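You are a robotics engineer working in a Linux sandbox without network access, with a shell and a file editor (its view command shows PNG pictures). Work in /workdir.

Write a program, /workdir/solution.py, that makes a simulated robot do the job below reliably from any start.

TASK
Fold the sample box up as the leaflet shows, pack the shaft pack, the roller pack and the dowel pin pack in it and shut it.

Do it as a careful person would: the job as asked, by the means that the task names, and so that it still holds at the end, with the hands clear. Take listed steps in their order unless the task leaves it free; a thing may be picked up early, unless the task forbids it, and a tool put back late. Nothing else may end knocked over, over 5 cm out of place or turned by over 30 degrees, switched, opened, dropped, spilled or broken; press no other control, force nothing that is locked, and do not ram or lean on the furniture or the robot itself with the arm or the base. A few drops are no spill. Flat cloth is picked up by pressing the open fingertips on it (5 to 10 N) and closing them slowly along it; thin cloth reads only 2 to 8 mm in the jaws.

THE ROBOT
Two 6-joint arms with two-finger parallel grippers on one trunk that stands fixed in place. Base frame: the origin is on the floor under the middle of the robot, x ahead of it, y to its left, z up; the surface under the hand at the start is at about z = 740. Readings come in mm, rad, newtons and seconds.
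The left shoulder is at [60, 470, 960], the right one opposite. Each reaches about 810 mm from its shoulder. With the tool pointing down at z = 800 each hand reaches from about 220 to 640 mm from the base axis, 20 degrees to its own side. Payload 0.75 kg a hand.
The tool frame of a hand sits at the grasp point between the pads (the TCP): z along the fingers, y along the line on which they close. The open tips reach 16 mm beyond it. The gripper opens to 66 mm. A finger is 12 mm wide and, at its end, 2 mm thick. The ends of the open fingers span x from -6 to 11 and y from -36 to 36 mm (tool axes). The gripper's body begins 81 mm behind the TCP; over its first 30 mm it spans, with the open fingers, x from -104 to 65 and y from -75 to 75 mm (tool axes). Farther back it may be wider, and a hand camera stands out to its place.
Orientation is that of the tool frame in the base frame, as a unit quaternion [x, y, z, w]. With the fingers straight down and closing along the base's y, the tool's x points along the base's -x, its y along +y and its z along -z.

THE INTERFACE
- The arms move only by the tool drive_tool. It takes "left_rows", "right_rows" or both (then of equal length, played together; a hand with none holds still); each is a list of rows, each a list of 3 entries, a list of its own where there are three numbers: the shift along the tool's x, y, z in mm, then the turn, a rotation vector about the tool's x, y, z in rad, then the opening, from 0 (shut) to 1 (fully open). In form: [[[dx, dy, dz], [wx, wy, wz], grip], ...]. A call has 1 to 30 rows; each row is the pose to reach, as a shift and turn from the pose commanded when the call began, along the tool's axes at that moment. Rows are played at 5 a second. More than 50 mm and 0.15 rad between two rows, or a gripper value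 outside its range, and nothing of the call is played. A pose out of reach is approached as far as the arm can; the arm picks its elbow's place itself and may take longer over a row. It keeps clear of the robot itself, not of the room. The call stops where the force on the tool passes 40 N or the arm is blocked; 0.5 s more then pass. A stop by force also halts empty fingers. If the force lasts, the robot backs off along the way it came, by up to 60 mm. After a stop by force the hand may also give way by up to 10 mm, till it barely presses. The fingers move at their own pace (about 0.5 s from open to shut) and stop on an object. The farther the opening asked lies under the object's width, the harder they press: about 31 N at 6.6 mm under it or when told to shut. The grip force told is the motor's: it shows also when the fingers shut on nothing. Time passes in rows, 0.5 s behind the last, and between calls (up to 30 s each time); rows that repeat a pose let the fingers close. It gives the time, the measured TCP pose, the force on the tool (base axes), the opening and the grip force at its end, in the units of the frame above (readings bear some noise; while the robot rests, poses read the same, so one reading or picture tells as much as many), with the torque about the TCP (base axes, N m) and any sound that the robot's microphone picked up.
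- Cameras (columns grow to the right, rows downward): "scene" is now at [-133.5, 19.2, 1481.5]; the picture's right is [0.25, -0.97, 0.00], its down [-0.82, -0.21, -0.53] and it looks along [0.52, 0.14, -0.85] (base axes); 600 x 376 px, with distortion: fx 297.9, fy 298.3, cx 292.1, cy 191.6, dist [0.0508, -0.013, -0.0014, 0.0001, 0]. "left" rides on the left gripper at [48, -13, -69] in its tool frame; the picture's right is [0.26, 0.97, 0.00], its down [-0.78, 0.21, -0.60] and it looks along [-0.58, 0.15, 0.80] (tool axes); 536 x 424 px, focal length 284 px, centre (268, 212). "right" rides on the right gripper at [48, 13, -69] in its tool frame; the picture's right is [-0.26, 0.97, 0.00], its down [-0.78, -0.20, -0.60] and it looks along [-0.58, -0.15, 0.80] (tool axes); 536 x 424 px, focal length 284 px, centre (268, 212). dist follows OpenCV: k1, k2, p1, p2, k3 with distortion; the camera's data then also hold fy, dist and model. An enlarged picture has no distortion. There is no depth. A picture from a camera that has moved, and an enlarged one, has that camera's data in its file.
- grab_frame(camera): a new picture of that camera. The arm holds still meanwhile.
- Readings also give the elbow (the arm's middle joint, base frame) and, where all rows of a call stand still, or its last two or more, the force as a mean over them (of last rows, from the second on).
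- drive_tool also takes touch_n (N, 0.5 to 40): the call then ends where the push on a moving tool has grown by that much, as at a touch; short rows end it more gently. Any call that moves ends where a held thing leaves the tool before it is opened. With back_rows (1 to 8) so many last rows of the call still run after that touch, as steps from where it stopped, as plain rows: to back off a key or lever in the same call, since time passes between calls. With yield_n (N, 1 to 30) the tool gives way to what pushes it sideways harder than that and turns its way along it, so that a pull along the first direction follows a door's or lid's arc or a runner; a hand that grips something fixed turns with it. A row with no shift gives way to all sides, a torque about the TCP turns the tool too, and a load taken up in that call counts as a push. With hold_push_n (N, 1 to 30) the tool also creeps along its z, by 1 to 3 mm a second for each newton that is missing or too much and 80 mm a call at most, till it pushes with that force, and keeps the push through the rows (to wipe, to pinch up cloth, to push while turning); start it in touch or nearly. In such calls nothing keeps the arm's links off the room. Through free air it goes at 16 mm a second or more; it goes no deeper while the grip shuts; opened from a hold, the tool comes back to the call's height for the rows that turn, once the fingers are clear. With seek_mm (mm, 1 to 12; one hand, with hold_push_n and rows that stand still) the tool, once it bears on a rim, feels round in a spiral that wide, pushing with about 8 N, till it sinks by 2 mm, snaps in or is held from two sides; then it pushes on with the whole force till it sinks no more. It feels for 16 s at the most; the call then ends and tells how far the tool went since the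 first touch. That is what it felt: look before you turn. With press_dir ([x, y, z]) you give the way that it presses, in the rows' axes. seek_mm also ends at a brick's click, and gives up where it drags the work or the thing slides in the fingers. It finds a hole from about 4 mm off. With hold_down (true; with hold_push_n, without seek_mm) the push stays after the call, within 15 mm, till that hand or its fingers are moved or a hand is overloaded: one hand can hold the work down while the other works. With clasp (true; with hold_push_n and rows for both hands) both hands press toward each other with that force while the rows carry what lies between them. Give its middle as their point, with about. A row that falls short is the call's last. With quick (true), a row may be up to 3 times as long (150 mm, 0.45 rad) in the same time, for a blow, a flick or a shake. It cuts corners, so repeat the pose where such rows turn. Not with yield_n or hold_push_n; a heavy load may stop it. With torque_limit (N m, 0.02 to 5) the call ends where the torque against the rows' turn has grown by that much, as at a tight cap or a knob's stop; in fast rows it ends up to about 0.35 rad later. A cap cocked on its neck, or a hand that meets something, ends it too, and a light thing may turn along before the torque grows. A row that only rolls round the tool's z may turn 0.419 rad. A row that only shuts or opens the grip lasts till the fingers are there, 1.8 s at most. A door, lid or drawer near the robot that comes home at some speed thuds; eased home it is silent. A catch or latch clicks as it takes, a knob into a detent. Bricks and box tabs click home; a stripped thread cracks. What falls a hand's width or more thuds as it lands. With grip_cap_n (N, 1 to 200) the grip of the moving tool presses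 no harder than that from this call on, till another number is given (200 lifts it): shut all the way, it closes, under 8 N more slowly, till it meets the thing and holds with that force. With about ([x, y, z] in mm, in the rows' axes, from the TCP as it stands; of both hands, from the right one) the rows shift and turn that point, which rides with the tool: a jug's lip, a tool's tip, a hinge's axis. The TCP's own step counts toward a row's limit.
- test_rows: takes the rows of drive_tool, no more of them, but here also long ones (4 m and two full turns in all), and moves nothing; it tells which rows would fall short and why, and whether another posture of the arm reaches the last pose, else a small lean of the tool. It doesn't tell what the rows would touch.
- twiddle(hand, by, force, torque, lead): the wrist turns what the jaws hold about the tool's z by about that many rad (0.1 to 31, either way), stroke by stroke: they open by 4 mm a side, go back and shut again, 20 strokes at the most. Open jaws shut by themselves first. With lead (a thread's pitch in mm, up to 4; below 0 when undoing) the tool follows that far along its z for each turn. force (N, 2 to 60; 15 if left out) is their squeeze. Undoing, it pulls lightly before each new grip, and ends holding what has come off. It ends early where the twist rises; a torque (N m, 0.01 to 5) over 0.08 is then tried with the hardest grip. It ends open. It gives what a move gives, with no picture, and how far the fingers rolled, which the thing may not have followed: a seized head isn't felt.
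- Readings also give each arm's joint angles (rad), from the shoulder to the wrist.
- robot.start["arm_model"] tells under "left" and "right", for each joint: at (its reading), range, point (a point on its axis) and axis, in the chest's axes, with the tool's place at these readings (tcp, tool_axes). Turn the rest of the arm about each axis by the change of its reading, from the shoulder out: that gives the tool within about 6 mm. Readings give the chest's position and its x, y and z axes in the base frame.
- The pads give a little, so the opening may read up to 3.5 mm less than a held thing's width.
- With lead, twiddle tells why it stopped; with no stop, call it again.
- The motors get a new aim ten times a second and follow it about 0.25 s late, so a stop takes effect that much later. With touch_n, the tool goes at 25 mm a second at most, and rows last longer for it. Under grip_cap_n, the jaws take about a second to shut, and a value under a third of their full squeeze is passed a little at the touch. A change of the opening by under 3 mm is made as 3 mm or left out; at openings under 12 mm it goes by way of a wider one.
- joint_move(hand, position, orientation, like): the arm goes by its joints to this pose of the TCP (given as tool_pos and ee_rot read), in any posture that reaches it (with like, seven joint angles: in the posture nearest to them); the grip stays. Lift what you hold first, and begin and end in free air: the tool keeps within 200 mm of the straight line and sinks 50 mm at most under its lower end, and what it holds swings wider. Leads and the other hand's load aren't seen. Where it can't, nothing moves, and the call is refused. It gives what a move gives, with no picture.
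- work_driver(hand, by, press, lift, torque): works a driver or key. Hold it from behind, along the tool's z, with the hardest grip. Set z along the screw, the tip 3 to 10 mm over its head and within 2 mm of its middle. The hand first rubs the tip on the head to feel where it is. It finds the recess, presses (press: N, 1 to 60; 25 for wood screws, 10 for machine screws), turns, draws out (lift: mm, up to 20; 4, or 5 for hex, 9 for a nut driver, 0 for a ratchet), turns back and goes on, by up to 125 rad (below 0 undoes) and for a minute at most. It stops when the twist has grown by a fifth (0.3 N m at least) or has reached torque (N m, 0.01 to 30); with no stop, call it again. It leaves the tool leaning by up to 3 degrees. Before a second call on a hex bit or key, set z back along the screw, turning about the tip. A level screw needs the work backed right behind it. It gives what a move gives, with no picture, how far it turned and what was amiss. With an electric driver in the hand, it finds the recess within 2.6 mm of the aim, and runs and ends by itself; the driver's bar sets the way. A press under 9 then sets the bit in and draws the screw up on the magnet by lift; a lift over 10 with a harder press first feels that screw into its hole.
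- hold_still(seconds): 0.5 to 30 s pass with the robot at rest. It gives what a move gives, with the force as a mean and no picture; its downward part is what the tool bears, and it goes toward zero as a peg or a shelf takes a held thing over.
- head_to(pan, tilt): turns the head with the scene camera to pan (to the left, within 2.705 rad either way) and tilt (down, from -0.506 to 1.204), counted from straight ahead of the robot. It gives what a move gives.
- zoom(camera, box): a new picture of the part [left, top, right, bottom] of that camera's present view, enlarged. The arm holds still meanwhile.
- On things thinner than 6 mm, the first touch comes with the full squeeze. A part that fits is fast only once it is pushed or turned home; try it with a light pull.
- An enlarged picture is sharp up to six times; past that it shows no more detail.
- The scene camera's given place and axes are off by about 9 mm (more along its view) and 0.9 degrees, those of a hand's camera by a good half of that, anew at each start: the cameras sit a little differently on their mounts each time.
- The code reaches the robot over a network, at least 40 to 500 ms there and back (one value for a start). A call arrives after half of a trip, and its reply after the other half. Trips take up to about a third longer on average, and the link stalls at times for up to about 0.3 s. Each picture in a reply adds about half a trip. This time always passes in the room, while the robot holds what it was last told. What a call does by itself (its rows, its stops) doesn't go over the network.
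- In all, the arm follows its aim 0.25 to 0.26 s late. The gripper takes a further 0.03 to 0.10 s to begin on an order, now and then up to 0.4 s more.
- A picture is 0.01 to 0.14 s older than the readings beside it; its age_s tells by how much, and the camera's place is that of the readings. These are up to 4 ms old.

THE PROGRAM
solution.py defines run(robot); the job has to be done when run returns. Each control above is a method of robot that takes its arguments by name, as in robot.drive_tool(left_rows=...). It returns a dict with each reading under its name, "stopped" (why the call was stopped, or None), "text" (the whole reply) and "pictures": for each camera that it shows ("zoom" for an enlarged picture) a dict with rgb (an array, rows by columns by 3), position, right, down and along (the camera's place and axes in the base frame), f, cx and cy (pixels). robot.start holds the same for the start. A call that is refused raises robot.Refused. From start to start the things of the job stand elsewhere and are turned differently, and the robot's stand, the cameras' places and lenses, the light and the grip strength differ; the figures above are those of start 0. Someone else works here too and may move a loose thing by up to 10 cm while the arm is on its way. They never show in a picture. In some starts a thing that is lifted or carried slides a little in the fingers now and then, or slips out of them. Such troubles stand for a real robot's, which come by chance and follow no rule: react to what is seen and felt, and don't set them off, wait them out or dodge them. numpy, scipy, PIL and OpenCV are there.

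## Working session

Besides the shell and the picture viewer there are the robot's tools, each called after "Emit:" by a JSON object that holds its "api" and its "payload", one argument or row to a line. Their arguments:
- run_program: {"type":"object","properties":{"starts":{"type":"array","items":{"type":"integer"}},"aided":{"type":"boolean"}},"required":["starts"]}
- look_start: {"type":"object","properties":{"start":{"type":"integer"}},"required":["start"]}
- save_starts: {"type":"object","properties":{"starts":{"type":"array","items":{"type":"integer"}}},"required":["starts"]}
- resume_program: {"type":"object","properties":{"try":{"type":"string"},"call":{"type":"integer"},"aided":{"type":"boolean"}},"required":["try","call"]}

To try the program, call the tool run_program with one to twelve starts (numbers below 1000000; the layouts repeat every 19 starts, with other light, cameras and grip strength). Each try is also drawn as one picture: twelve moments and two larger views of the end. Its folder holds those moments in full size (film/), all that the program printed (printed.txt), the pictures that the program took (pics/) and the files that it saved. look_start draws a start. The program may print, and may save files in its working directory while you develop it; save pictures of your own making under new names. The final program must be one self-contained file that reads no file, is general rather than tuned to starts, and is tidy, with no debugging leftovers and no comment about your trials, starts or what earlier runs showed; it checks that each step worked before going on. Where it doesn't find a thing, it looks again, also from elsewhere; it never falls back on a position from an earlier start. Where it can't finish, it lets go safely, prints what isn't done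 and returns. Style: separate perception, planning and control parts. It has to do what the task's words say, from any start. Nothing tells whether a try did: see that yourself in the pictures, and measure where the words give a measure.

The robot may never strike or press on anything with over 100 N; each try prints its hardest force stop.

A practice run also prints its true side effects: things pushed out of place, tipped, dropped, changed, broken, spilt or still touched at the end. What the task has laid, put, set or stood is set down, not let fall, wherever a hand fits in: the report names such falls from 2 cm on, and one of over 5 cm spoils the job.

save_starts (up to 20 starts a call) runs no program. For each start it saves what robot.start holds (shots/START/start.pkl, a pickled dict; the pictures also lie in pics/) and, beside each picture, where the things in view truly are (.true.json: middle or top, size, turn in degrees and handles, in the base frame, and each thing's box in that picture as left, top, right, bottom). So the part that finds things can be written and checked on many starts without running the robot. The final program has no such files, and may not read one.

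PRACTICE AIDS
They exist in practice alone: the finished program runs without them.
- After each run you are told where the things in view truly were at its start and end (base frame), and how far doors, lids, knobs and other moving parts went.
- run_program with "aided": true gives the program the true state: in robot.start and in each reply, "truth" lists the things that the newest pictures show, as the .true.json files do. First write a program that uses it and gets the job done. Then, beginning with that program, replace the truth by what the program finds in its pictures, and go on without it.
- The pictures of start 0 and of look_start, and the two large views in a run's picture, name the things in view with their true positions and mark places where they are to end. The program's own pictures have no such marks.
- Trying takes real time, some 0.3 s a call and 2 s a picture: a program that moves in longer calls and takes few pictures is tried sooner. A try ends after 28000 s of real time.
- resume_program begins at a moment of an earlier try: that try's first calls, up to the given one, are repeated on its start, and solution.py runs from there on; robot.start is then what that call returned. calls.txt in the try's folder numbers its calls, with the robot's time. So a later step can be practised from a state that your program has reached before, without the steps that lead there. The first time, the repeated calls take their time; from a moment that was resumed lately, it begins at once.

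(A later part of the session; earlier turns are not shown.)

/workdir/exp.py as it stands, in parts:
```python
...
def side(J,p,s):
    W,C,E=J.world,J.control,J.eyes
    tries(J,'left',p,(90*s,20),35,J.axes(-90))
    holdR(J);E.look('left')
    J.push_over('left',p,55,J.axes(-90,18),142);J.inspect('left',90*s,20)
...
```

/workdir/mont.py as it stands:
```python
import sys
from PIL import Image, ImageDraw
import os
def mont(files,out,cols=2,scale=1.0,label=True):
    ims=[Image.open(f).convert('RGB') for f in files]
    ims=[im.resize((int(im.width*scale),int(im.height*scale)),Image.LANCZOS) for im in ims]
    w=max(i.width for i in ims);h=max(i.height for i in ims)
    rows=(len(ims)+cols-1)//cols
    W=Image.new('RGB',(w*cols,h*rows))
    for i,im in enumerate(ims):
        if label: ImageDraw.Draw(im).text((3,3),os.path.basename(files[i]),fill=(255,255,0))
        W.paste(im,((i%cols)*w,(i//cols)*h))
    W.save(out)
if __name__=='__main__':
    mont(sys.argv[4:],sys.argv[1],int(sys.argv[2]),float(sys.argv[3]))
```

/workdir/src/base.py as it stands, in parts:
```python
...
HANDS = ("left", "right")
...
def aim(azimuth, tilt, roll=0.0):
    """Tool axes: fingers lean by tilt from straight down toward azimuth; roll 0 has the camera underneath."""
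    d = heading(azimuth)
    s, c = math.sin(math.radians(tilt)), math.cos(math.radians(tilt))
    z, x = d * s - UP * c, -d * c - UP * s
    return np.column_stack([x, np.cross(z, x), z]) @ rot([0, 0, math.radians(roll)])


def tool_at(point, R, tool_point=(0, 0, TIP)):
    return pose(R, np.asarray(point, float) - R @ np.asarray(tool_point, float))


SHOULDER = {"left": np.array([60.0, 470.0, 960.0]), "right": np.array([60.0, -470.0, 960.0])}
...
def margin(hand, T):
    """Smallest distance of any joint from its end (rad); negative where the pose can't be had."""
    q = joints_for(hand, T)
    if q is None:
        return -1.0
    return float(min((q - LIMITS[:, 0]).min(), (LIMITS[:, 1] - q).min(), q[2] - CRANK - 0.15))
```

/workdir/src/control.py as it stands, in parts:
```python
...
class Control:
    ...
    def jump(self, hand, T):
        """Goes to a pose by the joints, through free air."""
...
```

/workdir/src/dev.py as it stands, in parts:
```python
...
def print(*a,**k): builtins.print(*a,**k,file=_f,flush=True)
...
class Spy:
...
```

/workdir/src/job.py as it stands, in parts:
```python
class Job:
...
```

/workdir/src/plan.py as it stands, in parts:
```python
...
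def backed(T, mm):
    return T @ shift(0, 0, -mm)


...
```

Emit:
{"api": "resume_program", "payload": {
  "try": "runs/038_start10",
  "call": 267,
  "aided": true
}}

```text
start 10: the program ran to its end; ended at 540 s after 92 calls; force stops 0; side effects: samples flap is still touched; picture: runs/039_start10/film.png
truly, at the start (base frame, mm): sample box middle [347.0, 102.0, 741.0], turned -10.0 degrees; shaft pack middle [576.0, -216.0, 752.0], turned 97.0 degrees; sample box inside top [348.0, 104.0, 743.0], turned -10.0 degrees; roller pack middle [481.0, -209.0, 754.0], turned 160.0 degrees; dowel pin pack middle [258.0, -245.0, 750.0], turned -124.0 degrees; sample box back wall middle [366.0, 209.0, 741.0], turned to -0.0 degrees (shut 90.0, open 0.0); sample box left side middle [226.0, 124.0, 741.0], turned to 0.0 degrees (shut 90.0, open 0.0); sample box front wall middle [328.0, -4.0, 741.0], turned to -0.0 degrees (shut 90.0, open 0.0); sample box right side middle [469.0, 81.0, 741.0], turned to 0.0 degrees (shut 90.0, open 0.0); sample box left back ear middle [245.0, 229.0, 741.0], turned to 0.0 degrees (shut 90.0, open 0.0); sample box wall top middle [323.0, -34.0, 741.0], turned to -0.0 degrees (shut 90.0, open 0.0); sample box left front ear middle [207.0, 18.0, 741.0], turned to -0.0 degrees (shut 90.0, open 0.0); sample box right back ear middle [487.0, 187.0, 741.0], turned to 0.0 degrees (shut 90.0, open 0.0); sample box inner wall middle [318.0, -63.0, 741.0], turned to -0.0 degrees (shut 90.0, open 0.0); sample box right front ear middle [450.0, -25.0, 741.0], turned to -0.0 degrees (shut 90.0, open 0.0); sample box lid middle [384.0, 310.0, 741.0], turned to 0.0 degrees (shut 90.0, open 0.0)
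truly, at the end (base frame, mm): sample box middle [404.0, -41.0, 752.0], turned 0.0 degrees; shaft pack middle [576.0, -216.0, 752.0], turned 97.0 degrees; sample box inside top [404.0, -39.0, 753.0], turned 0.0 degrees; roller pack middle [481.0, -209.0, 754.0], turned 160.0 degrees; dowel pin pack middle [258.0, -245.0, 750.0], turned -124.0 degrees; sample box lid flap middle [403.0, 246.0, 812.0], turned to 61.6 degrees (shut 90.0, open 0.0); sample box back wall middle [404.0, 66.0, 748.0], turned to 22.0 degrees (shut 90.0, open 0.0); sample box right back ear middle [472.0, 43.0, 768.0], turned to 84.5 degrees (shut 90.0, open 0.0); sample box left back ear middle [336.0, 41.0, 769.0], turned to 87.5 degrees (shut 90.0, open 0.0); sample box lid middle [404.0, 166.0, 773.0], turned to -1.5 degrees (shut 90.0, open 0.0); sample box right lid wing middle [493.0, 164.0, 793.0], turned to 97.2 degrees (shut 90.0, open 0.0); sample box left lid wing middle [314.0, 164.0, 793.0], turned to 97.4 degrees (shut 90.0, open 0.0); sample box right side middle [501.0, -38.0, 778.0], turned to 88.7 degrees (shut 90.0, open 0.0); sample box left side middle [307.0, -38.0, 778.0], turned to 88.8 degrees (shut 90.0, open 0.0); sample box wall top middle [404.0, -112.0, 815.0], turned to 78.9 degrees (shut 90.0, open 0.0); sample box inner wall middle [404.0, -112.0, 789.0], turned to 100.1 degrees (shut 90.0, open 0.0)
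truly, parts that move: sample box back wall turns from 90 (shut) to 0 (open) degrees: -0 at the start, -0 to 79.9 on the way, 22 at the end; sample box left side turns from 90 (shut) to 0 (open) degrees: 0 at the start, 0 to 88.8 on the way, 88.8 at the end; sample box front wall turns from 90 (shut) to 0 (open) degrees: -0 at the start, -0 to 90.4 on the way, 89.6 at the end; sample box right side turns from 90 (shut) to 0 (open) degrees: 0 at the start, 0 to 88.8 on the way, 88.7 at the end; sample box left back ear turns from 90 (shut) to 0 (open) degrees: 0 at the start, 0 to 88.8 on the way, 87.5 at the end; sample box wall top turns from 90 (shut) to 0 (open) degrees: -0 at the start, -0 to 80.4 on the way, 78.9 at the end; sample box left front ear turns from 90 (shut) to 0 (open) degrees: -0 at the start, -0 to 89.6 on the way, 89.6 at the end; sample box right back ear turns from 90 (shut) to 0 (open) degrees: 0 at the start, 0 to 85 on the way, 84.5 at the end
```

```bash
cd /workdir && cat > lg <<'E'
#!/bin/bash
# lg RUN [terse]: prints a run's log; terse drops the tray's creases
f=$(ls -d /workdir/runs/$(printf %03d $1)_*start${3}* | head -1)
if [ "$2" = t ]; then cut -c1-420 $f/log.txt | sed -E 's/(inner|ear[BF][LR]|side[LR]|front)=[-0-9~]+ ?//g'; else cut -c1-330 $f/log.txt; fi
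E
chmod +x lg; ./lg 39 t
```

```text
#271 top r t=416.4 tip=[  0.2 -77.7  57.7] d=[ 0.2 -0.7  0.7] f=[ -0.5  -0.2 -11.8] w=0.0 g=16.6
   peek [405.0, -40.0, 741.0] 0.0 0 top=74 flap=20 back=20
#273 top r t=418.1 tip=[  0.1 -77.7  57.6] d=[ 0.1 -0.7  0.6] f=[ -0.5  -0.2 -21.8] w=0.0 g=16.5
   peek [405.0, -40.0, 742.0] 0.0 0 top=74 flap=20 back=20
#275 top r t=419.9 tip=[ -0.2 -78.2  57.1] d=[-0.2 -1.2  0.1] f=[ -1.   -0.8 -30.6] w=0.0 g=17.0
   peek [405.0, -40.0, 743.0] 0.0 1 top=80 flap=20 back=20
#280 press r t=427.9 tip=[ -1.  102.    8.4] d=[-1.  -0.   1.6] f=[  0.2   0.4 -16.4] w=2.0 g=0.2
  #281  left s=0.49 n=79 z=2 [400.7 -42. ] -0.3 top=79 flap=19 | T [404.0, -35.0, 773.0] 0.0 23 back=23 top=79 
== checkpoint holdB call 281 t=427.9
  lift wingL [-13.89  -1.39   1.5 ] 57.7
  lifted 43.8
  #293  left s=0.51 n=61 z=3 [398.6 -45.5] -1.0 top=79 flap=19 wingL=5~3 | T [404.0, -35.0, 773.0] 0.0 23 back=23 flap=20 top=79 
  lift wingL [-14.66  -0.94   1.5 ] 59.4
  lifted 51.0
  #306  left s=0.49 n=56 z=1 [398.5 -46. ] -0.9 top=79 flap=19 wingL=18~2 | T [404.0, -35.0, 773.0] 0.0 23 back=23 wingL=20 flap=20 top=79 
#310 push start l t=470.7 tip=[-107.9  224.7    5.4] d=[-0.5  0.6 -0.3] f=[ 0.4 -0.8 -2.1] w=65.5 g=0.0
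#312 pushed l t=476.5 tip=[-28.1 225.3   8.8] d=[-1.   1.2  0. ] f=[ 3.4 -3.6 -7.3] w=66.1 g=0.3
   peek [404.0, -35.0, 773.0] 0.0 23 back=23 wingL=172 flap=20 top=79
#314 flattened l t=477.8 tip=[-28.4 225.5   8.9] d=[-1.2  1.3  0.1] f=[ 1.7 -1.9 -9.8] w=65.5 g=0.0
   peek [404.0, -35.0, 773.0] 0.0 23 back=23 wingL=172 flap=20 top=79
  #319  left NOFIT [398.5 -46. ] -0.9 top=79 flap=19 wingL=100~4 | T [404.0, -35.0, 773.0] 0.0 23 back=23 wingL=98 flap=20 top=79 
== checkpoint wingL call 319 t=482.6
  lift wingR [-13.75  -0.56   1.5 ] 58.3
  lifted 51.9
  #331  left s=0.49 n=59 z=5 [402.1 -44.8] -0.1 top=79 flap=19 wingR=22~3 wingL=100~4 | T [404.0, -35.0, 773.0] 0.0 23 back=23 wingR=20 wingL=97 flap=20 top=79
#336 push start l t=507.7 tip=[103.6 221.8   5. ] d=[-2.5 -2.4 -1.3] f=[0.1 0.4 0.3] w=66.1 g=0.6
#338 pushed l t=513.3 tip=[ 26.2 223.6   9.5] d=[-1.  -0.5  0.7] f=[-2.8  1.9 -0.5] w=66.1 g=0.5
   peek [404.0, -35.0, 773.0] 0.0 23 back=23 wingR=172 flap=20 wingL=97 top=79
#340 flattened l t=514.6 tip=[ 26.2 223.6   9.5] d=[-1.  -0.5  0.7] f=[-1.4  1.1 -5. ] w=66.1 g=0.4
   peek [404.0, -35.0, 773.0] 0.0 23 back=23 wingR=172 flap=20 wingL=97 top=79
  #345  left s=0.41 n=47 z=3 [402.6 -42.7] -0.1 top=79 flap=19 wingR=96 wingL=100~4 | T [404.0, -35.0, 773.0] 0.0 23 back=23 wingR=97 flap=20 wingL=97 top=79
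== checkpoint wingR call 345 t=519.4
#350 push start l t=526.7 tip=[ -1.9 304.    3.4] d=[-1.9  1.4 -1.1] f=[-0.9  0.5  2.9] w=65.8 g=0.2
#352 pushed l t=531.3 tip=[ -1.1 238.9  29.2] d=[-1.1  0.6 -1.1] f=[ 2.  -2.8 -2.8] w=66.1 g=1.0
   peek [404.0, -35.0, 773.0] 0.0 23 back=23 flap=119 wingL=97 wingR=97 top=79
  #357  left s=0.41 n=78 z=8 [401.3 -42.7] -0.1 top=79 flap=61 wingR=96 wingL=97 | T [404.0, -35.0, 773.0] 0.0 23 back=23 flap=62 wingR=97 wingL=97 top=79
   peek [404.0, -41.0, 752.0] 0.0 7 flap=62 back=22 lid=-2 wingR=97 wingL=97 top=79 
== checkpoint flap2 call 359 t=539.3
```

```bash
cd /workdir
python3 - <<'E'
import json,math
import numpy as np
for S in range(19):
    t=json.load(open(f'/workdir/shots/{S}/pics/000_scene.true.json'))['things']
    if S==0: print([ (x['name'],x) for x in t if 'pack' in x['name']][0]); print([x['name'] for x in t])
    b=[x for x in t if x['name']=='sample box'][0]
    s=f"{S:2d} box {b['centre'][0]:.0f},{b['centre'][1]:.0f},{b['yaw']:.0f} |"
    for x in t:
        if 'pack' in x['name']:
            c=x['centre'];r=math.hypot(c[0]-60,c[1]+470);az=math.degrees(math.atan2(c[1]+470,c[0]-60));l=math.hypot(c[0]-60,c[1]-470)
            s+=f" {x['name'][:3]} {c[0]:.0f},{c[1]:.0f},{x['yaw']:.0f} r{r:.0f} l{l:.0f} off{(x['yaw']-az+90)%180-90:.0f} |"
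    print(s)
E
python3 mont.py /tmp/m.png 3 0.85 shots/{0,3,5,8,16,18}/pics/000_scene.png
```

```text
('shaft pack', {'name': 'shaft pack', 'centre': [328.0, -164.0, 752.0], 'size': [164.0, 24.0, 24.0], 'yaw': -20.0, 'tilt': 0, 'foot_top_z': [740.0, 764.0], 'box': [380, 190, 414, 241]})
['sample box', 'shaft pack', 'sample box inside', 'roller pack', 'dowel pin pack', 'sample box left side', 'sample box left front ear', 'sample box left back ear', 'sample box back wall', 'sample box left lid wing', 'sample box inner wall', 'sample box wall top', 'sample box front wall', 'sample box lid', 'sample box right side', 'sample box right back ear']
 0 box 497,177,21 | sha 328,-164,-20 r407 l688 off-69 | rol 263,-23,-133 r491 l533 off-19 | dow 365,-27,38 r538 l583 off-17 |
 1 box 453,269,35 | sha 418,27,-8 r613 l570 off-62 | rol 251,-64,-20 r449 l567 off-85 | dow 434,-85,-27 r537 l669 off-73 |
 2 box 326,174,10 | sha 363,-95,-4 r482 l641 off-55 | rol 493,-212,82 r504 l808 off51 | dow 573,-51,-159 r662 l731 off-18 |
 3 box 385,99,-24 | sha 461,-165,-92 r504 l751 off51 | rol 276,-150,-6 r386 l657 off-62 | dow 228,-235,-16 r289 l725 off-70 |
 4 box 418,340,24 | sha 355,-15,52 r542 l568 off-5 | rol 518,66,57 r705 l611 off8 | dow 575,-43,76 r669 l727 off36 |
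 5 box 344,237,10 | sha 411,-79,-54 r525 l652 off78 | rol 259,-85,-133 r433 l590 off-16 | dow 251,-273,-162 r274 l767 off-28 |
 6 box 392,124,31 | sha 444,-102,18 r532 l689 off-26 | rol 311,-271,124 r320 l782 off86 | dow 408,-222,106 r427 l775 off71 |
 7 box 375,147,2 | sha 523,-166,-11 r554 l787 off-44 | rol 375,-222,-45 r401 l760 off-83 | dow 537,-327,166 r498 l929 off-31 |
 8 box 452,286,2 | sha 360,72,2 r619 l498 off-59 | rol 487,-61,-93 r591 l681 off43 | dow 596,-116,-76 r642 l794 off71 |
 9 box 449,279,33 | sha 280,-40,128 r483 l555 off65 | rol 406,-105,97 r503 l671 off50 | dow 515,-56,-139 r615 l695 off-1 |
10 box 347,102,-10 | sha 576,-216,97 r575 l858 off71 | rol 481,-209,160 r495 l799 off-52 | dow 258,-245,-124 r300 l742 off7 |
11 box 406,254,14 | sha 493,-35,7 r614 l665 off-38 | rol 362,-108,89 r471 l652 off39 | dow 549,-201,108 r558 l830 off79 |
12 box 347,155,-19 | sha 289,-106,24 r430 l620 off-34 | rol 338,-238,174 r362 l761 off-46 | dow 514,-202,32 r527 l811 off1 |
13 box 348,208,-8 | sha 524,-1,161 r660 l661 off-64 | rol 302,-178,-113 r379 l692 off17 | dow 271,-68,-140 r454 l578 off-22 |
14 box 381,134,1 | sha 302,-165,-91 r389 l680 off37 | rol 577,-126,-45 r621 l789 off-79 | dow 434,-125,-151 r509 l703 off-14 |
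15 box 407,132,33 | sha 382,-106,-26 r486 l660 off-75 | rol 418,-284,133 r403 l835 off-74 | dow 551,-136,-80 r594 l780 off66 |
16 box 407,305,-22 | sha 502,-29,148 r624 l667 off-77 | rol 329,-159,69 r411 l684 off20 | dow 286,-16,-122 r507 l536 off-6 |
17 box 293,161,-2 | sha 357,-91,-2 r482 l635 off-54 | rol 471,-175,-77 r506 l765 off67 | dow 371,-287,67 r361 l818 off37 |
18 box 320,309,11 | sha 296,48,21 r569 l484 off-45 | rol 370,-101,-104 r482 l650 off26 | dow 457,37,105 r644 l587 off53 |
```

View /tmp/m.png

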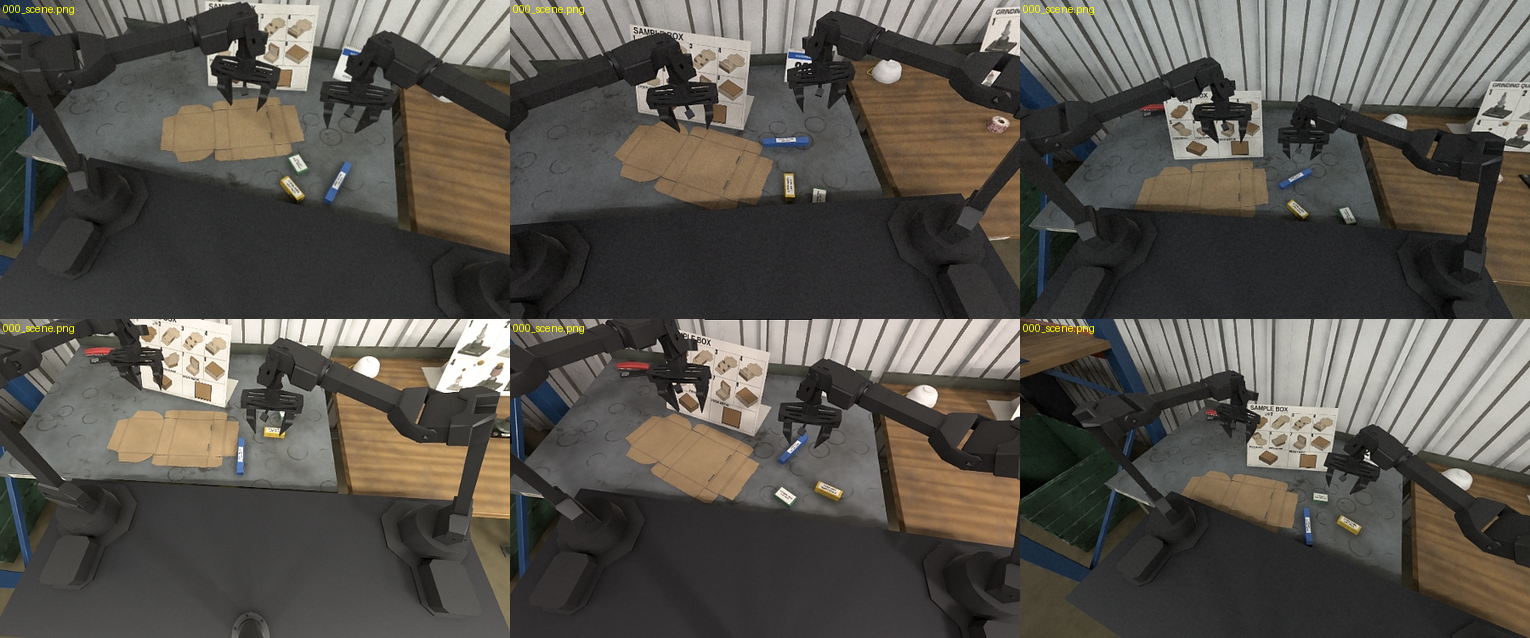

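```bash
cd /workdir && cat > exp_data.py <<'E'
def run(robot):
    J=Job(Spy(robot));C=J.control;out=[]
    def keep(name,box=None):
        r=J.robot.zoom(camera=name,box=box) if box else J.robot.grab_frame(camera=name)
        out.append(dict(name=name,box=box,pic=r['pictures']['zoom' if box else name],q={h:C.arms[h].q.copy() for h in HANDS},read={h:C.arms[h].read.copy() for h in HANDS},w={h:C.arms[h].width for h in HANDS},truth=dict(J.robot.truth)))
    C.jump('left',tool_at([260,560,1000],aim(0,0)));C.jump('right',tool_at([260,-560,1000],aim(0,0)))
    J.robot.head_to(pan=0.0,tilt=1.0)
    keep('scene');keep('scene',[150,60,450,248]);keep('scene',[90,80,330,230]);keep('scene',[280,80,480,205])
    for p,az,tilt in (((330,-230,930),20,15),((400,-130,900),50,25),((300,-200,880),100,0),((330,-300,900),-30,10)):
        C.jump('right',tool_at(p,aim(az,tilt)));keep('right')
    for n in('shaft pack','roller pack','dowel pin pack'):
        t=J.robot.truth[n];c=np.array(t['centre']);d=c-SHOULDER['right'];az=math.degrees(math.atan2(d[1],d[0]));tilt=max(0,(math.hypot(*d[:2])-520)/4)
        T=backed(tool_at(c,aim(az,tilt)),110)
        if margin('right',T)>0.05 and T[0,3]>230: C.jump('right',T);keep('right')
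    pickle.dump(out,open('data.pkl','wb'))
E
./mk exp_data.py
```

```text
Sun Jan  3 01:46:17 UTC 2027
```

Emit:
{"api": "run_program", "payload": {
  "starts": [0,3,5,8,16,18],
  "aided": true
}}

```text
start 0: the program ran to its end; ended at 20 s after 21 calls; force stops 0; side effects: none; picture: runs/040_start0/film.png
truly, at the start (base frame, mm): sample box middle [497.0, 177.0, 741.0], turned 21.0 degrees; shaft pack middle [328.0, -164.0, 752.0], turned -20.0 degrees; sample box inside top [497.0, 178.0, 743.0], turned 21.0 degrees; roller pack middle [263.0, -23.0, 754.0], turned -133.0 degrees; dowel pin pack middle [365.0, -27.0, 750.0], turned 38.0 degrees; sample box left side middle [382.0, 133.0, 741.0], turned to 0.0 degrees (shut 90.0, open 0.0); sample box left front ear middle [420.0, 33.0, 741.0], turned to -0.0 degrees (shut 90.0, open 0.0); sample box left back ear middle [344.0, 234.0, 741.0], turned to 0.0 degrees (shut 90.0, open 0.0); sample box back wall middle [459.0, 278.0, 741.0], turned to -0.0 degrees (shut 90.0, open 0.0); sample box left lid wing middle [317.0, 338.0, 741.0], turned to 0.0 degrees (shut 90.0, open 0.0); sample box inner wall middle [556.0, 20.0, 741.0], turned to -0.0 degrees (shut 90.0, open 0.0); sample box wall top middle [546.0, 47.0, 741.0], turned to -0.0 degrees (shut 90.0, open 0.0); sample box front wall middle [535.0, 75.0, 741.0], turned to -0.0 degrees (shut 90.0, open 0.0); sample box lid middle [423.0, 375.0, 741.0], turned to 0.0 degrees (shut 90.0, open 0.0); sample box right side middle [613.0, 220.0, 741.0], turned to 0.0 degrees (shut 90.0, open 0.0); sample box right back ear middle [575.0, 321.0, 741.0], turned to 0.0 degrees (shut 90.0, open 0.0)
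truly, at the end (base frame, mm): sample box middle [497.0, 177.0, 741.0], turned 21.0 degrees; shaft pack middle [328.0, -164.0, 752.0], turned -20.0 degrees; sample box inside top [497.0, 178.0, 743.0], turned 21.0 degrees; roller pack middle [263.0, -23.0, 754.0], turned -133.0 degrees; dowel pin pack middle [365.0, -27.0, 750.0], turned 38.0 degrees; sample box left front ear middle [420.0, 33.0, 741.0], turned to -0.0 degrees (shut 90.0, open 0.0); sample box left side middle [382.0, 133.0, 741.0], turned to 0.0 degrees (shut 90.0, open 0.0); sample box inner wall middle [556.0, 20.0, 741.0], turned to -0.0 degrees (shut 90.0, open 0.0); sample box wall top middle [546.0, 47.0, 741.0], turned to -0.0 degrees (shut 90.0, open 0.0); sample box front wall middle [535.0, 75.0, 741.0], turned to -0.0 degrees (shut 90.0, open 0.0); sample box left back ear middle [344.0, 234.0, 741.0], turned to 0.0 degrees (shut 90.0, open 0.0); sample box lid flap middle [389.0, 467.0, 741.0], turned to 0.0 degrees (shut 90.0, open 0.0); sample box left lid wing middle [317.0, 338.0, 741.0], turned to 0.0 degrees (shut 90.0, open 0.0); sample box right front ear middle [650.0, 119.0, 741.0], turned to -0.0 degrees (shut 90.0, open 0.0); sample box back wall middle [459.0, 278.0, 741.0], turned to -0.0 degrees (shut 90.0, open 0.0); sample box lid middle [423.0, 375.0, 741.0], turned to 0.0 degrees (shut 90.0, open 0.0)
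truly, parts that move: sample box left side turns from 90 (shut) to 0 (open) degrees: 0 at the start, 0 to 0 on the way, 0 at the end; sample box left front ear turns from 90 (shut) to 0 (open) degrees: -0 at the start, -0 to -0 on the way, -0 at the end; sample box left back ear turns from 90 (shut) to 0 (open) degrees: 0 at the start, 0 to 0 on the way, 0 at the end; sample box back wall turns from 90 (shut) to 0 (open) degrees: -0 at the start, -0 to -0 on the way, -0 at the end; sample box left lid wing turns from 90 (shut) to 0 (open) degrees: 0 at the start, 0 to 0 on the way, 0 at the end; sample box inner wall turns from 90 (shut) to 0 (open) degrees: -0 at the start, -0 to -0 on the way, -0 at the end; sample box wall top turns from 90 (shut) to 0 (open) degrees: -0 at the start, -0 to -0 on the way, -0 at the end; sample box front wall turns from 90 (shut) to 0 (open) degrees: -0 at the start, -0 to -0 on the way, -0 at the end

start 3: the program ran to its end; ended at 19 s after 19 calls; force stops 0; side effects: none; picture: runs/040_start3/film.png
truly, at the start (base frame, mm): sample box middle [385.0, 99.0, 741.0], turned -24.0 degrees; shaft pack middle [461.0, -165.0, 752.0], turned -92.0 degrees; sample box inside top [385.0, 101.0, 743.0], turned -24.0 degrees; roller pack middle [276.0, -150.0, 754.0], turned -6.0 degrees; dowel pin pack middle [228.0, -235.0, 750.0], turned -16.0 degrees; sample box left side middle [272.0, 149.0, 741.0], turned to 0.0 degrees (shut 90.0, open 0.0); sample box front wall middle [341.0, 0.0, 741.0], turned to -0.0 degrees (shut 90.0, open 0.0); sample box left front ear middle [229.0, 51.0, 741.0], turned to -0.0 degrees (shut 90.0, open 0.0); sample box back wall middle [429.0, 198.0, 741.0], turned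 to -0.0 degrees (shut 90.0, open 0.0); sample box left back ear middle [316.0, 248.0, 741.0], turned to 0.0 degrees (shut 90.0, open 0.0); sample box wall top middle [328.0, -27.0, 741.0], turned to -0.0 degrees (shut 90.0, open 0.0); sample box inner wall middle [317.0, -54.0, 741.0], turned to -0.0 degrees (shut 90.0, open 0.0); sample box right side middle [497.0, 49.0, 741.0], turned to 0.0 degrees (shut 90.0, open 0.0); sample box right front ear middle [453.0, -49.0, 741.0], turned to -0.0 degrees (shut 90.0, open 0.0); sample box right back ear middle [541.0, 148.0, 741.0], turned to 0.0 degrees (shut 90.0, open 0.0); sample box lid middle [471.0, 292.0, 741.0], turned to 0.0 degrees (shut 90.0, open 0.0)
truly, at the end (base frame, mm): sample box middle [385.0, 99.0, 741.0], turned -24.0 degrees; shaft pack middle [461.0, -165.0, 752.0], turned -92.0 degrees; sample box inside top [385.0, 101.0, 743.0], turned -24.0 degrees; roller pack middle [276.0, -150.0, 754.0], turned -6.0 degrees; dowel pin pack middle [228.0, -235.0, 750.0], turned -16.0 degrees; sample box inner wall middle [317.0, -54.0, 741.0], turned to -0.0 degrees (shut 90.0, open 0.0); sample box wall top middle [328.0, -27.0, 741.0], turned to -0.0 degrees (shut 90.0, open 0.0); sample box front wall middle [341.0, 0.0, 741.0], turned to -0.0 degrees (shut 90.0, open 0.0); sample box right front ear middle [453.0, -49.0, 741.0], turned to -0.0 degrees (shut 90.0, open 0.0); sample box left front ear middle [229.0, 51.0, 741.0], turned to -0.0 degrees (shut 90.0, open 0.0); sample box right side middle [497.0, 49.0, 741.0], turned to 0.0 degrees (shut 90.0, open 0.0); sample box left side middle [272.0, 149.0, 741.0], turned to 0.0 degrees (shut 90.0, open 0.0); sample box left lid wing middle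 [369.0, 341.0, 741.0], turned to 0.0 degrees (shut 90.0, open 0.0); sample box back wall middle [429.0, 198.0, 741.0], turned to -0.0 degrees (shut 90.0, open 0.0); sample box lid flap middle [511.0, 382.0, 741.0], turned to 0.0 degrees (shut 90.0, open 0.0); sample box left back ear middle [316.0, 248.0, 741.0], turned to 0.0 degrees (shut 90.0, open 0.0)
truly, parts that move: sample box left side turns from 90 (shut) to 0 (open) degrees: 0 at the start, 0 to 0 on the way, 0 at the end; sample box front wall turns from 90 (shut) to 0 (open) degrees: -0 at the start, -0 to -0 on the way, -0 at the end; sample box left front ear turns from 90 (shut) to 0 (open) degrees: -0 at the start, -0 to -0 on the way, -0 at the end; sample box back wall turns from 90 (shut) to 0 (open) degrees: -0 at the start, -0 to -0 on the way, -0 at the end; sample box left back ear turns from 90 (shut) to 0 (open) degrees: 0 at the start, 0 to 0 on the way, 0 at the end; sample box wall top turns from 90 (shut) to 0 (open) degrees: -0 at the start, -0 to -0 on the way, -0 at the end; sample box inner wall turns from 90 (shut) to 0 (open) degrees: -0 at the start, -0 to -0 on the way, -0 at the end; sample box right side turns from 90 (shut) to 0 (open) degrees: 0 at the start, 0 to 0 on the way, 0 at the end

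start 5: the program ran to its end; ended at 24 s after 21 calls; force stops 0; side effects: none; picture: runs/040_start5/film.png
truly, at the start (base frame, mm): sample box middle [344.0, 237.0, 741.0], turned 10.0 degrees; shaft pack middle [411.0, -79.0, 752.0], turned -54.0 degrees; sample box inside top [343.0, 239.0, 743.0], turned 10.0 degrees; roller pack middle [259.0, -85.0, 754.0], turned -133.0 degrees; dowel pin pack middle [251.0, -273.0, 750.0], turned -162.0 degrees; sample box inner wall middle [372.0, 72.0, 741.0], turned to -0.0 degrees (shut 90.0, open 0.0); sample box wall top middle [367.0, 101.0, 741.0], turned to -0.0 degrees (shut 90.0, open 0.0); sample box front wall middle [362.0, 130.0, 741.0], turned to -0.0 degrees (shut 90.0, open 0.0); sample box left front ear middle [240.0, 110.0, 741.0], turned to -0.0 degrees (shut 90.0, open 0.0); sample box left side middle [222.0, 216.0, 741.0], turned to 0.0 degrees (shut 90.0, open 0.0); sample box right front ear middle [483.0, 152.0, 741.0], turned to -0.0 degrees (shut 90.0, open 0.0); sample box right side middle [465.0, 258.0, 741.0], turned to 0.0 degrees (shut 90.0, open 0.0); sample box back wall middle [325.0, 344.0, 741.0], turned to -0.0 degrees (shut 90.0, open 0.0); sample box left back ear middle [204.0, 322.0, 741.0], turned to 0.0 degrees (shut 90.0, open 0.0); leaflet middle [606.0, 296.0, 873.0], turned -83.0 degrees; sample box right back ear middle [447.0, 364.0, 741.0], turned to 0.0 degrees (shut 90.0, open 0.0)
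truly, at the end (base frame, mm): sample box middle [344.0, 237.0, 741.0], turned 10.0 degrees; shaft pack middle [411.0, -79.0, 752.0], turned -54.0 degrees; sample box inside top [343.0, 239.0, 743.0], turned 10.0 degrees; roller pack middle [259.0, -85.0, 754.0], turned -133.0 degrees; dowel pin pack middle [251.0, -273.0, 750.0], turned -162.0 degrees; sample box lid flap middle [291.0, 542.0, 741.0], turned to 0.0 degrees (shut 90.0, open 0.0); sample box lid middle [308.0, 445.0, 741.0], turned to 0.0 degrees (shut 90.0, open 0.0); sample box left lid wing middle [196.0, 429.0, 741.0], turned to 0.0 degrees (shut 90.0, open 0.0); sample box right lid wing middle [418.0, 467.0, 741.0], turned to 0.0 degrees (shut 90.0, open 0.0); sample box back wall middle [325.0, 344.0, 741.0], turned to -0.0 degrees (shut 90.0, open 0.0); sample box left back ear middle [204.0, 322.0, 741.0], turned to 0.0 degrees (shut 90.0, open 0.0); sample box right back ear middle [447.0, 364.0, 741.0], turned to 0.0 degrees (shut 90.0, open 0.0); sample box inner wall middle [372.0, 72.0, 741.0], turned to -0.0 degrees (shut 90.0, open 0.0); sample box left front ear middle [240.0, 110.0, 741.0], turned to -0.0 degrees (shut 90.0, open 0.0); sample box wall top middle [367.0, 101.0, 741.0], turned to -0.0 degrees (shut 90.0, open 0.0); sample box front wall middle [362.0, 130.0, 741.0], turned to -0.0 degrees (shut 90.0, open 0.0)
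truly, parts that move: sample box inner wall turns from 90 (shut) to 0 (open) degrees: -0 at the start, -0 to -0 on the way, -0 at the end; sample box wall top turns from 90 (shut) to 0 (open) degrees: -0 at the start, -0 to -0 on the way, -0 at the end; sample box front wall turns from 90 (shut) to 0 (open) degrees: -0 at the start, -0 to -0 on the way, -0 at the end; sample box left front ear turns from 90 (shut) to 0 (open) degrees: -0 at the start, -0 to -0 on the way, -0 at the end; sample box left side turns from 90 (shut) to 0 (open) degrees: 0 at the start, 0 to 0 on the way, 0 at the end; sample box right front ear turns from 90 (shut) to 0 (open) degrees: -0 at the start, -0 to -0 on the way, -0 at the end; sample box right side turns from 90 (shut) to 0 (open) degrees: 0 at the start, 0 to 0 on the way, 0 at the end; sample box back wall turns from 90 (shut) to 0 (open) degrees: -0 at the start, -0 to -0 on the way, -0 at the end

start 8: the program ran to its end; ended at 21 s after 21 calls; force stops 0; side effects: none; picture: runs/040_start8/film.png
truly, at the start (base frame, mm): sample box middle [452.0, 286.0, 741.0], turned 2.0 degrees; shaft pack middle [360.0, 72.0, 752.0], turned 2.0 degrees; sample box inside top [452.0, 288.0, 743.0], turned 2.0 degrees; roller pack middle [487.0, -61.0, 754.0], turned -93.0 degrees; dowel pin pack middle [596.0, -116.0, 750.0], turned -76.0 degrees; sample box back wall middle [449.0, 394.0, 741.0], turned to -0.0 degrees (shut 90.0, open 0.0); sample box right back ear middle [572.0, 397.0, 741.0], turned to 0.0 degrees (shut 90.0, open 0.0); sample box lid middle [446.0, 497.0, 741.0], turned to 0.0 degrees (shut 90.0, open 0.0); sample box right side middle [575.0, 290.0, 741.0], turned to 0.0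 degrees (shut 90.0, open 0.0); sample box left back ear middle [326.0, 390.0, 741.0], turned to 0.0 degrees (shut 90.0, open 0.0); sample box right lid wing middle [558.0, 504.0, 741.0], turned to 0.0 degrees (shut 90.0, open 0.0); sample box left side middle [329.0, 282.0, 741.0], turned to 0.0 degrees (shut 90.0, open 0.0); sample box left lid wing middle [333.0, 497.0, 741.0], turned to 0.0 degrees (shut 90.0, open 0.0); sample box front wall middle [455.0, 178.0, 741.0], turned to -0.0 degrees (shut 90.0, open 0.0); sample box right front ear middle [578.0, 182.0, 741.0], turned to -0.0 degrees (shut 90.0, open 0.0); sample box lid flap middle [443.0, 596.0, 741.0], turned to 0.0 degrees (shut 90.0, open 0.0)
truly, at the end (base frame, mm): sample box middle [452.0, 286.0, 741.0], turned 2.0 degrees; shaft pack middle [360.0, 72.0, 752.0], turned 2.0 degrees; sample box inside top [452.0, 288.0, 743.0], turned 2.0 degrees; roller pack middle [487.0, -61.0, 754.0], turned -93.0 degrees; dowel pin pack middle [596.0, -116.0, 750.0], turned -76.0 degrees; sample box left lid wing middle [333.0, 497.0, 741.0], turned to 0.0 degrees (shut 90.0, open 0.0); sample box inner wall middle [457.0, 119.0, 741.0], turned to -0.0 degrees (shut 90.0, open 0.0); sample box left back ear middle [326.0, 390.0, 741.0], turned to 0.0 degrees (shut 90.0, open 0.0); sample box lid flap middle [443.0, 596.0, 741.0], turned to 0.0 degrees (shut 90.0, open 0.0); sample box lid middle [446.0, 497.0, 741.0], turned to 0.0 degrees (shut 90.0, open 0.0); sample box wall top middle [456.0, 148.0, 741.0], turned to -0.0 degrees (shut 90.0, open 0.0); sample box right front ear middle [578.0, 182.0, 741.0], turned to -0.0 degrees (shut 90.0, open 0.0); sample box back wall middle [449.0, 394.0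, 741.0], turned to -0.0 degrees (shut 90.0, open 0.0); sample box front wall middle [455.0, 178.0, 741.0], turned to -0.0 degrees (shut 90.0, open 0.0); desk calendar middle [930.0, -130.0, 805.0], turned -105.0 degrees; sample box left side middle [329.0, 282.0, 741.0], turned to 0.0 degrees (shut 90.0, open 0.0)
truly, parts that move: sample box back wall turns from 90 (shut) to 0 (open) degrees: -0 at the start, -0 to -0 on the way, -0 at the end; sample box right back ear turns from 90 (shut) to 0 (open) degrees: 0 at the start, 0 to 0 on the way, 0 at the end; sample box lid turns from 90 (shut) to 0 (open) degrees: 0 at the start, 0 to 0 on the way, 0 at the end; sample box right side turns from 90 (shut) to 0 (open) degrees: 0 at the start, 0 to 0 on the way, 0 at the end; sample box left back ear turns from 90 (shut) to 0 (open) degrees: 0 at the start, 0 to 0 on the way, 0 at the end; sample box right lid wing turns from 90 (shut) to 0 (open) degrees: 0 at the start, 0 to 0 on the way, 0 at the end; sample box left side turns from 90 (shut) to 0 (open) degrees: 0 at the start, 0 to 0 on the way, 0 at the end; sample box left lid wing turns from 90 (shut) to 0 (open) degrees: 0 at the start, 0 to 0 on the way, 0 at the end

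start 16: the program ran to its end; ended at 18 s after 21 calls; force stops 0; side effects: none; picture: runs/040_start16/film.png
truly, at the start (base frame, mm): sample box middle [407.0, 305.0, 741.0], turned -22.0 degrees; shaft pack middle [502.0, -29.0, 752.0], turned 148.0 degrees; sample box inside top [408.0, 306.0, 743.0], turned -22.0 degrees; roller pack middle [329.0, -159.0, 754.0], turned 69.0 degrees; dowel pin pack middle [286.0, -16.0, 750.0], turned -122.0 degrees; sample box front wall middle [366.0, 204.0, 741.0], turned to -0.0 degrees (shut 90.0, open 0.0); sample box inner wall middle [344.0, 150.0, 741.0], turned to -0.0 degrees (shut 90.0, open 0.0); sample box wall top middle [355.0, 177.0, 741.0], turned to -0.0 degrees (shut 90.0, open 0.0); sample box left side middle [293.0, 351.0, 741.0], turned to 0.0 degrees (shut 90.0, open 0.0); sample box left front ear middle [253.0, 252.0, 741.0], turned to -0.0 degrees (shut 90.0, open 0.0); sample box back wall middle [448.0, 405.0, 741.0], turned to -0.0 degrees (shut 90.0, open 0.0); sample box right side middle [521.0, 258.0, 741.0], turned to 0.0 degrees (shut 90.0, open 0.0); sample box right front ear middle [480.0, 159.0, 741.0], turned to -0.0 degrees (shut 90.0, open 0.0); sample box left back ear middle [334.0, 451.0, 741.0], turned to 0.0 degrees (shut 90.0, open 0.0); sample box right back ear middle [562.0, 358.0, 741.0], turned to 0.0 degrees (shut 90.0, open 0.0); sample box lid middle [487.0, 500.0, 741.0], turned to 0.0 degrees (shut 90.0, open 0.0)
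truly, at the end (base frame, mm): sample box middle [407.0, 305.0, 741.0], turned -22.0 degrees; shaft pack middle [502.0, -29.0, 752.0], turned 148.0 degrees; sample box inside top [408.0, 306.0, 743.0], turned -22.0 degrees; roller pack middle [329.0, -159.0, 754.0], turned 69.0 degrees; dowel pin pack middle [286.0, -16.0, 750.0], turned -122.0 degrees; sample box inner wall middle [344.0, 150.0, 741.0], turned to -0.0 degrees (shut 90.0, open 0.0); sample box wall top middle [355.0, 177.0, 741.0], turned to -0.0 degrees (shut 90.0, open 0.0); sample box front wall middle [366.0, 204.0, 741.0], turned to -0.0 degrees (shut 90.0, open 0.0); sample box right front ear middle [480.0, 159.0, 741.0], turned to -0.0 degrees (shut 90.0, open 0.0); sample box left lid wing middle [384.0, 546.0, 741.0], turned to 0.0 degrees (shut 90.0, open 0.0); sample box left back ear middle [334.0, 451.0, 741.0], turned to 0.0 degrees (shut 90.0, open 0.0); sample box left front ear middle [253.0, 252.0, 741.0], turned to -0.0 degrees (shut 90.0, open 0.0); sample box left side middle [293.0, 351.0, 741.0], turned to 0.0 degrees (shut 90.0, open 0.0); sample box lid middle [487.0, 500.0, 741.0], turned to 0.0 degrees (shut 90.0, open 0.0); sample box back wall middle [448.0, 405.0, 741.0], turned to -0.0 degrees (shut 90.0, open 0.0); sample box lid flap middle [524.0, 591.0, 741.0], turned to 0.0 degrees (shut 90.0, open 0.0)
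truly, parts that move: sample box front wall turns from 90 (shut) to 0 (open) degrees: -0 at the start, -0 to -0 on the way, -0 at the end; sample box inner wall turns from 90 (shut) to 0 (open) degrees: -0 at the start, -0 to -0 on the way, -0 at the end; sample box wall top turns from 90 (shut) to 0 (open) degrees: -0 at the start, -0 to -0 on the way, -0 at the end; sample box left side turns from 90 (shut) to 0 (open) degrees: 0 at the start, 0 to 0 on the way, 0 at the end; sample box left front ear turns from 90 (shut) to 0 (open) degrees: -0 at the start, -0 to -0 on the way, -0 at the end; sample box back wall turns from 90 (shut) to 0 (open) degrees: -0 at the start, -0 to -0 on the way, -0 at the end; sample box right side turns from 90 (shut) to 0 (open) degrees: 0 at the start, 0 to 0 on the way, 0 at the end; sample box right front ear turns from 90 (shut) to 0 (open) degrees: -0 at the start, -0 to -0 on the way, -0 at the end

start 18: the program ran to its end; ended at 23 s after 21 calls; force stops 0; side effects: none; picture: runs/040_start18/film.png
truly, at the start (base frame, mm): sample box middle [320.0, 309.0, 741.0], turned 11.0 degrees; shaft pack middle [296.0, 48.0, 752.0], turned 21.0 degrees; sample box inside top [319.0, 311.0, 743.0], turned 11.0 degrees; roller pack middle [370.0, -101.0, 754.0], turned -104.0 degrees; dowel pin pack middle [457.0, 37.0, 750.0], turned 105.0 degrees; sample box inner wall middle [350.0, 144.0, 741.0], turned to -0.0 degrees (shut 90.0, open 0.0); sample box right back ear middle [421.0, 437.0, 741.0], turned to 0.0 degrees (shut 90.0, open 0.0); sample box wall top middle [345.0, 173.0, 741.0], turned to -0.0 degrees (shut 90.0, open 0.0); sample box right side middle [441.0, 332.0, 741.0],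 turned to 0.0 degrees (shut 90.0, open 0.0); sample box back wall middle [300.0, 415.0, 741.0], turned to -0.0 degrees (shut 90.0, open 0.0); sample box front wall middle [340.0, 203.0, 741.0], turned to -0.0 degrees (shut 90.0, open 0.0); sample box left front ear middle [218.0, 181.0, 741.0], turned to -0.0 degrees (shut 90.0, open 0.0); sample box right lid wing middle [391.0, 541.0, 741.0], turned to 0.0 degrees (shut 90.0, open 0.0); sample box right front ear middle [460.0, 226.0, 741.0], turned to -0.0 degrees (shut 90.0, open 0.0); sample box lid middle [281.0, 517.0, 741.0], turned to 0.0 degrees (shut 90.0, open 0.0); sample box left side middle [199.0, 286.0, 741.0], turned to 0.0 degrees (shut 90.0, open 0.0)
truly, at the end (base frame, mm): sample box middle [320.0, 309.0, 741.0], turned 11.0 degrees; shaft pack middle [296.0, 48.0, 752.0], turned 21.0 degrees; sample box inside top [319.0, 311.0, 743.0], turned 11.0 degrees; roller pack middle [370.0, -101.0, 754.0], turned -104.0 degrees; dowel pin pack middle [457.0, 37.0, 750.0], turned 105.0 degrees; sample box inner wall middle [350.0, 144.0, 741.0], turned to -0.0 degrees (shut 90.0, open 0.0); sample box wall top middle [345.0, 173.0, 741.0], turned to -0.0 degrees (shut 90.0, open 0.0); sample box front wall middle [340.0, 203.0, 741.0], turned to -0.0 degrees (shut 90.0, open 0.0); sample box right front ear middle [460.0, 226.0, 741.0], turned to -0.0 degrees (shut 90.0, open 0.0); sample box lid flap middle [263.0, 613.0, 741.0], turned to 0.0 degrees (shut 90.0, open 0.0); sample box lid middle [281.0, 517.0, 741.0], turned to 0.0 degrees (shut 90.0, open 0.0); sample box left front ear middle [218.0, 181.0, 741.0], turned to -0.0 degrees (shut 90.0, open 0.0); sample box right lid wing middle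 [391.0, 541.0, 741.0], turned to 0.0 degrees (shut 90.0, open 0.0); sample box back wall middle [300.0, 415.0, 741.0], turned to -0.0 degrees (shut 90.0, open 0.0); sample box right back ear middle [421.0, 437.0, 741.0], turned to 0.0 degrees (shut 90.0, open 0.0); sample box right side middle [441.0, 332.0, 741.0], turned to 0.0 degrees (shut 90.0, open 0.0)
truly, parts that move: sample box inner wall turns from 90 (shut) to 0 (open) degrees: -0 at the start, -0 to -0 on the way, -0 at the end; sample box right back ear turns from 90 (shut) to 0 (open) degrees: 0 at the start, 0 to 0 on the way, 0 at the end; sample box wall top turns from 90 (shut) to 0 (open) degrees: -0 at the start, -0 to -0 on the way, -0 at the end; sample box right side turns from 90 (shut) to 0 (open) degrees: 0 at the start, 0 to 0 on the way, 0 at the end; sample box back wall turns from 90 (shut) to 0 (open) degrees: -0 at the start, -0 to -0 on the way, -0 at the end; sample box front wall turns from 90 (shut) to 0 (open) degrees: -0 at the start, -0 to -0 on the way, -0 at the end; sample box left front ear turns from 90 (shut) to 0 (open) degrees: -0 at the start, -0 to -0 on the way, -0 at the end; sample box right lid wing turns from 90 (shut) to 0 (open) degrees: 0 at the start, 0 to 0 on the way, 0 at the end
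```

```bash
cd /workdir
python3 - <<'E'
import pickle,cv2,numpy as np
ims=[]
for S,ks in((0,(0,2,3,8)),(3,(0,2,3,-1)),(8,(0,2,3,5))):
    d=pickle.load(open(f'/workdir/runs/040_start{S}/data.pkl','rb'))
    for k in ks:
        im=d[k]['pic']['rgb'];print(S,k,im.shape,round(d[k]['pic']['f']));ims.append(cv2.resize(im,(480,330),interpolation=cv2.INTER_AREA))
W=np.vstack([np.hstack(ims[i:i+4]) for i in range(0,12,4)]);cv2.imwrite('/tmp/m.png',W[:,:,::-1])
E
```

```text
0 0 (376, 600, 3) 298
0 2 (377, 600, 3) 754
0 3 (377, 600, 3) 906
0 8 (424, 536, 3) 284
3 0 (376, 600, 3) 311
3 2 (377, 600, 3) 786
3 3 (377, 600, 3) 944
3 -1 (424, 536, 3) 284
8 0 (376, 600, 3) 255
8 2 (377, 600, 3) 648
8 3 (377, 600, 3) 778
8 5 (424, 536, 3) 284
```

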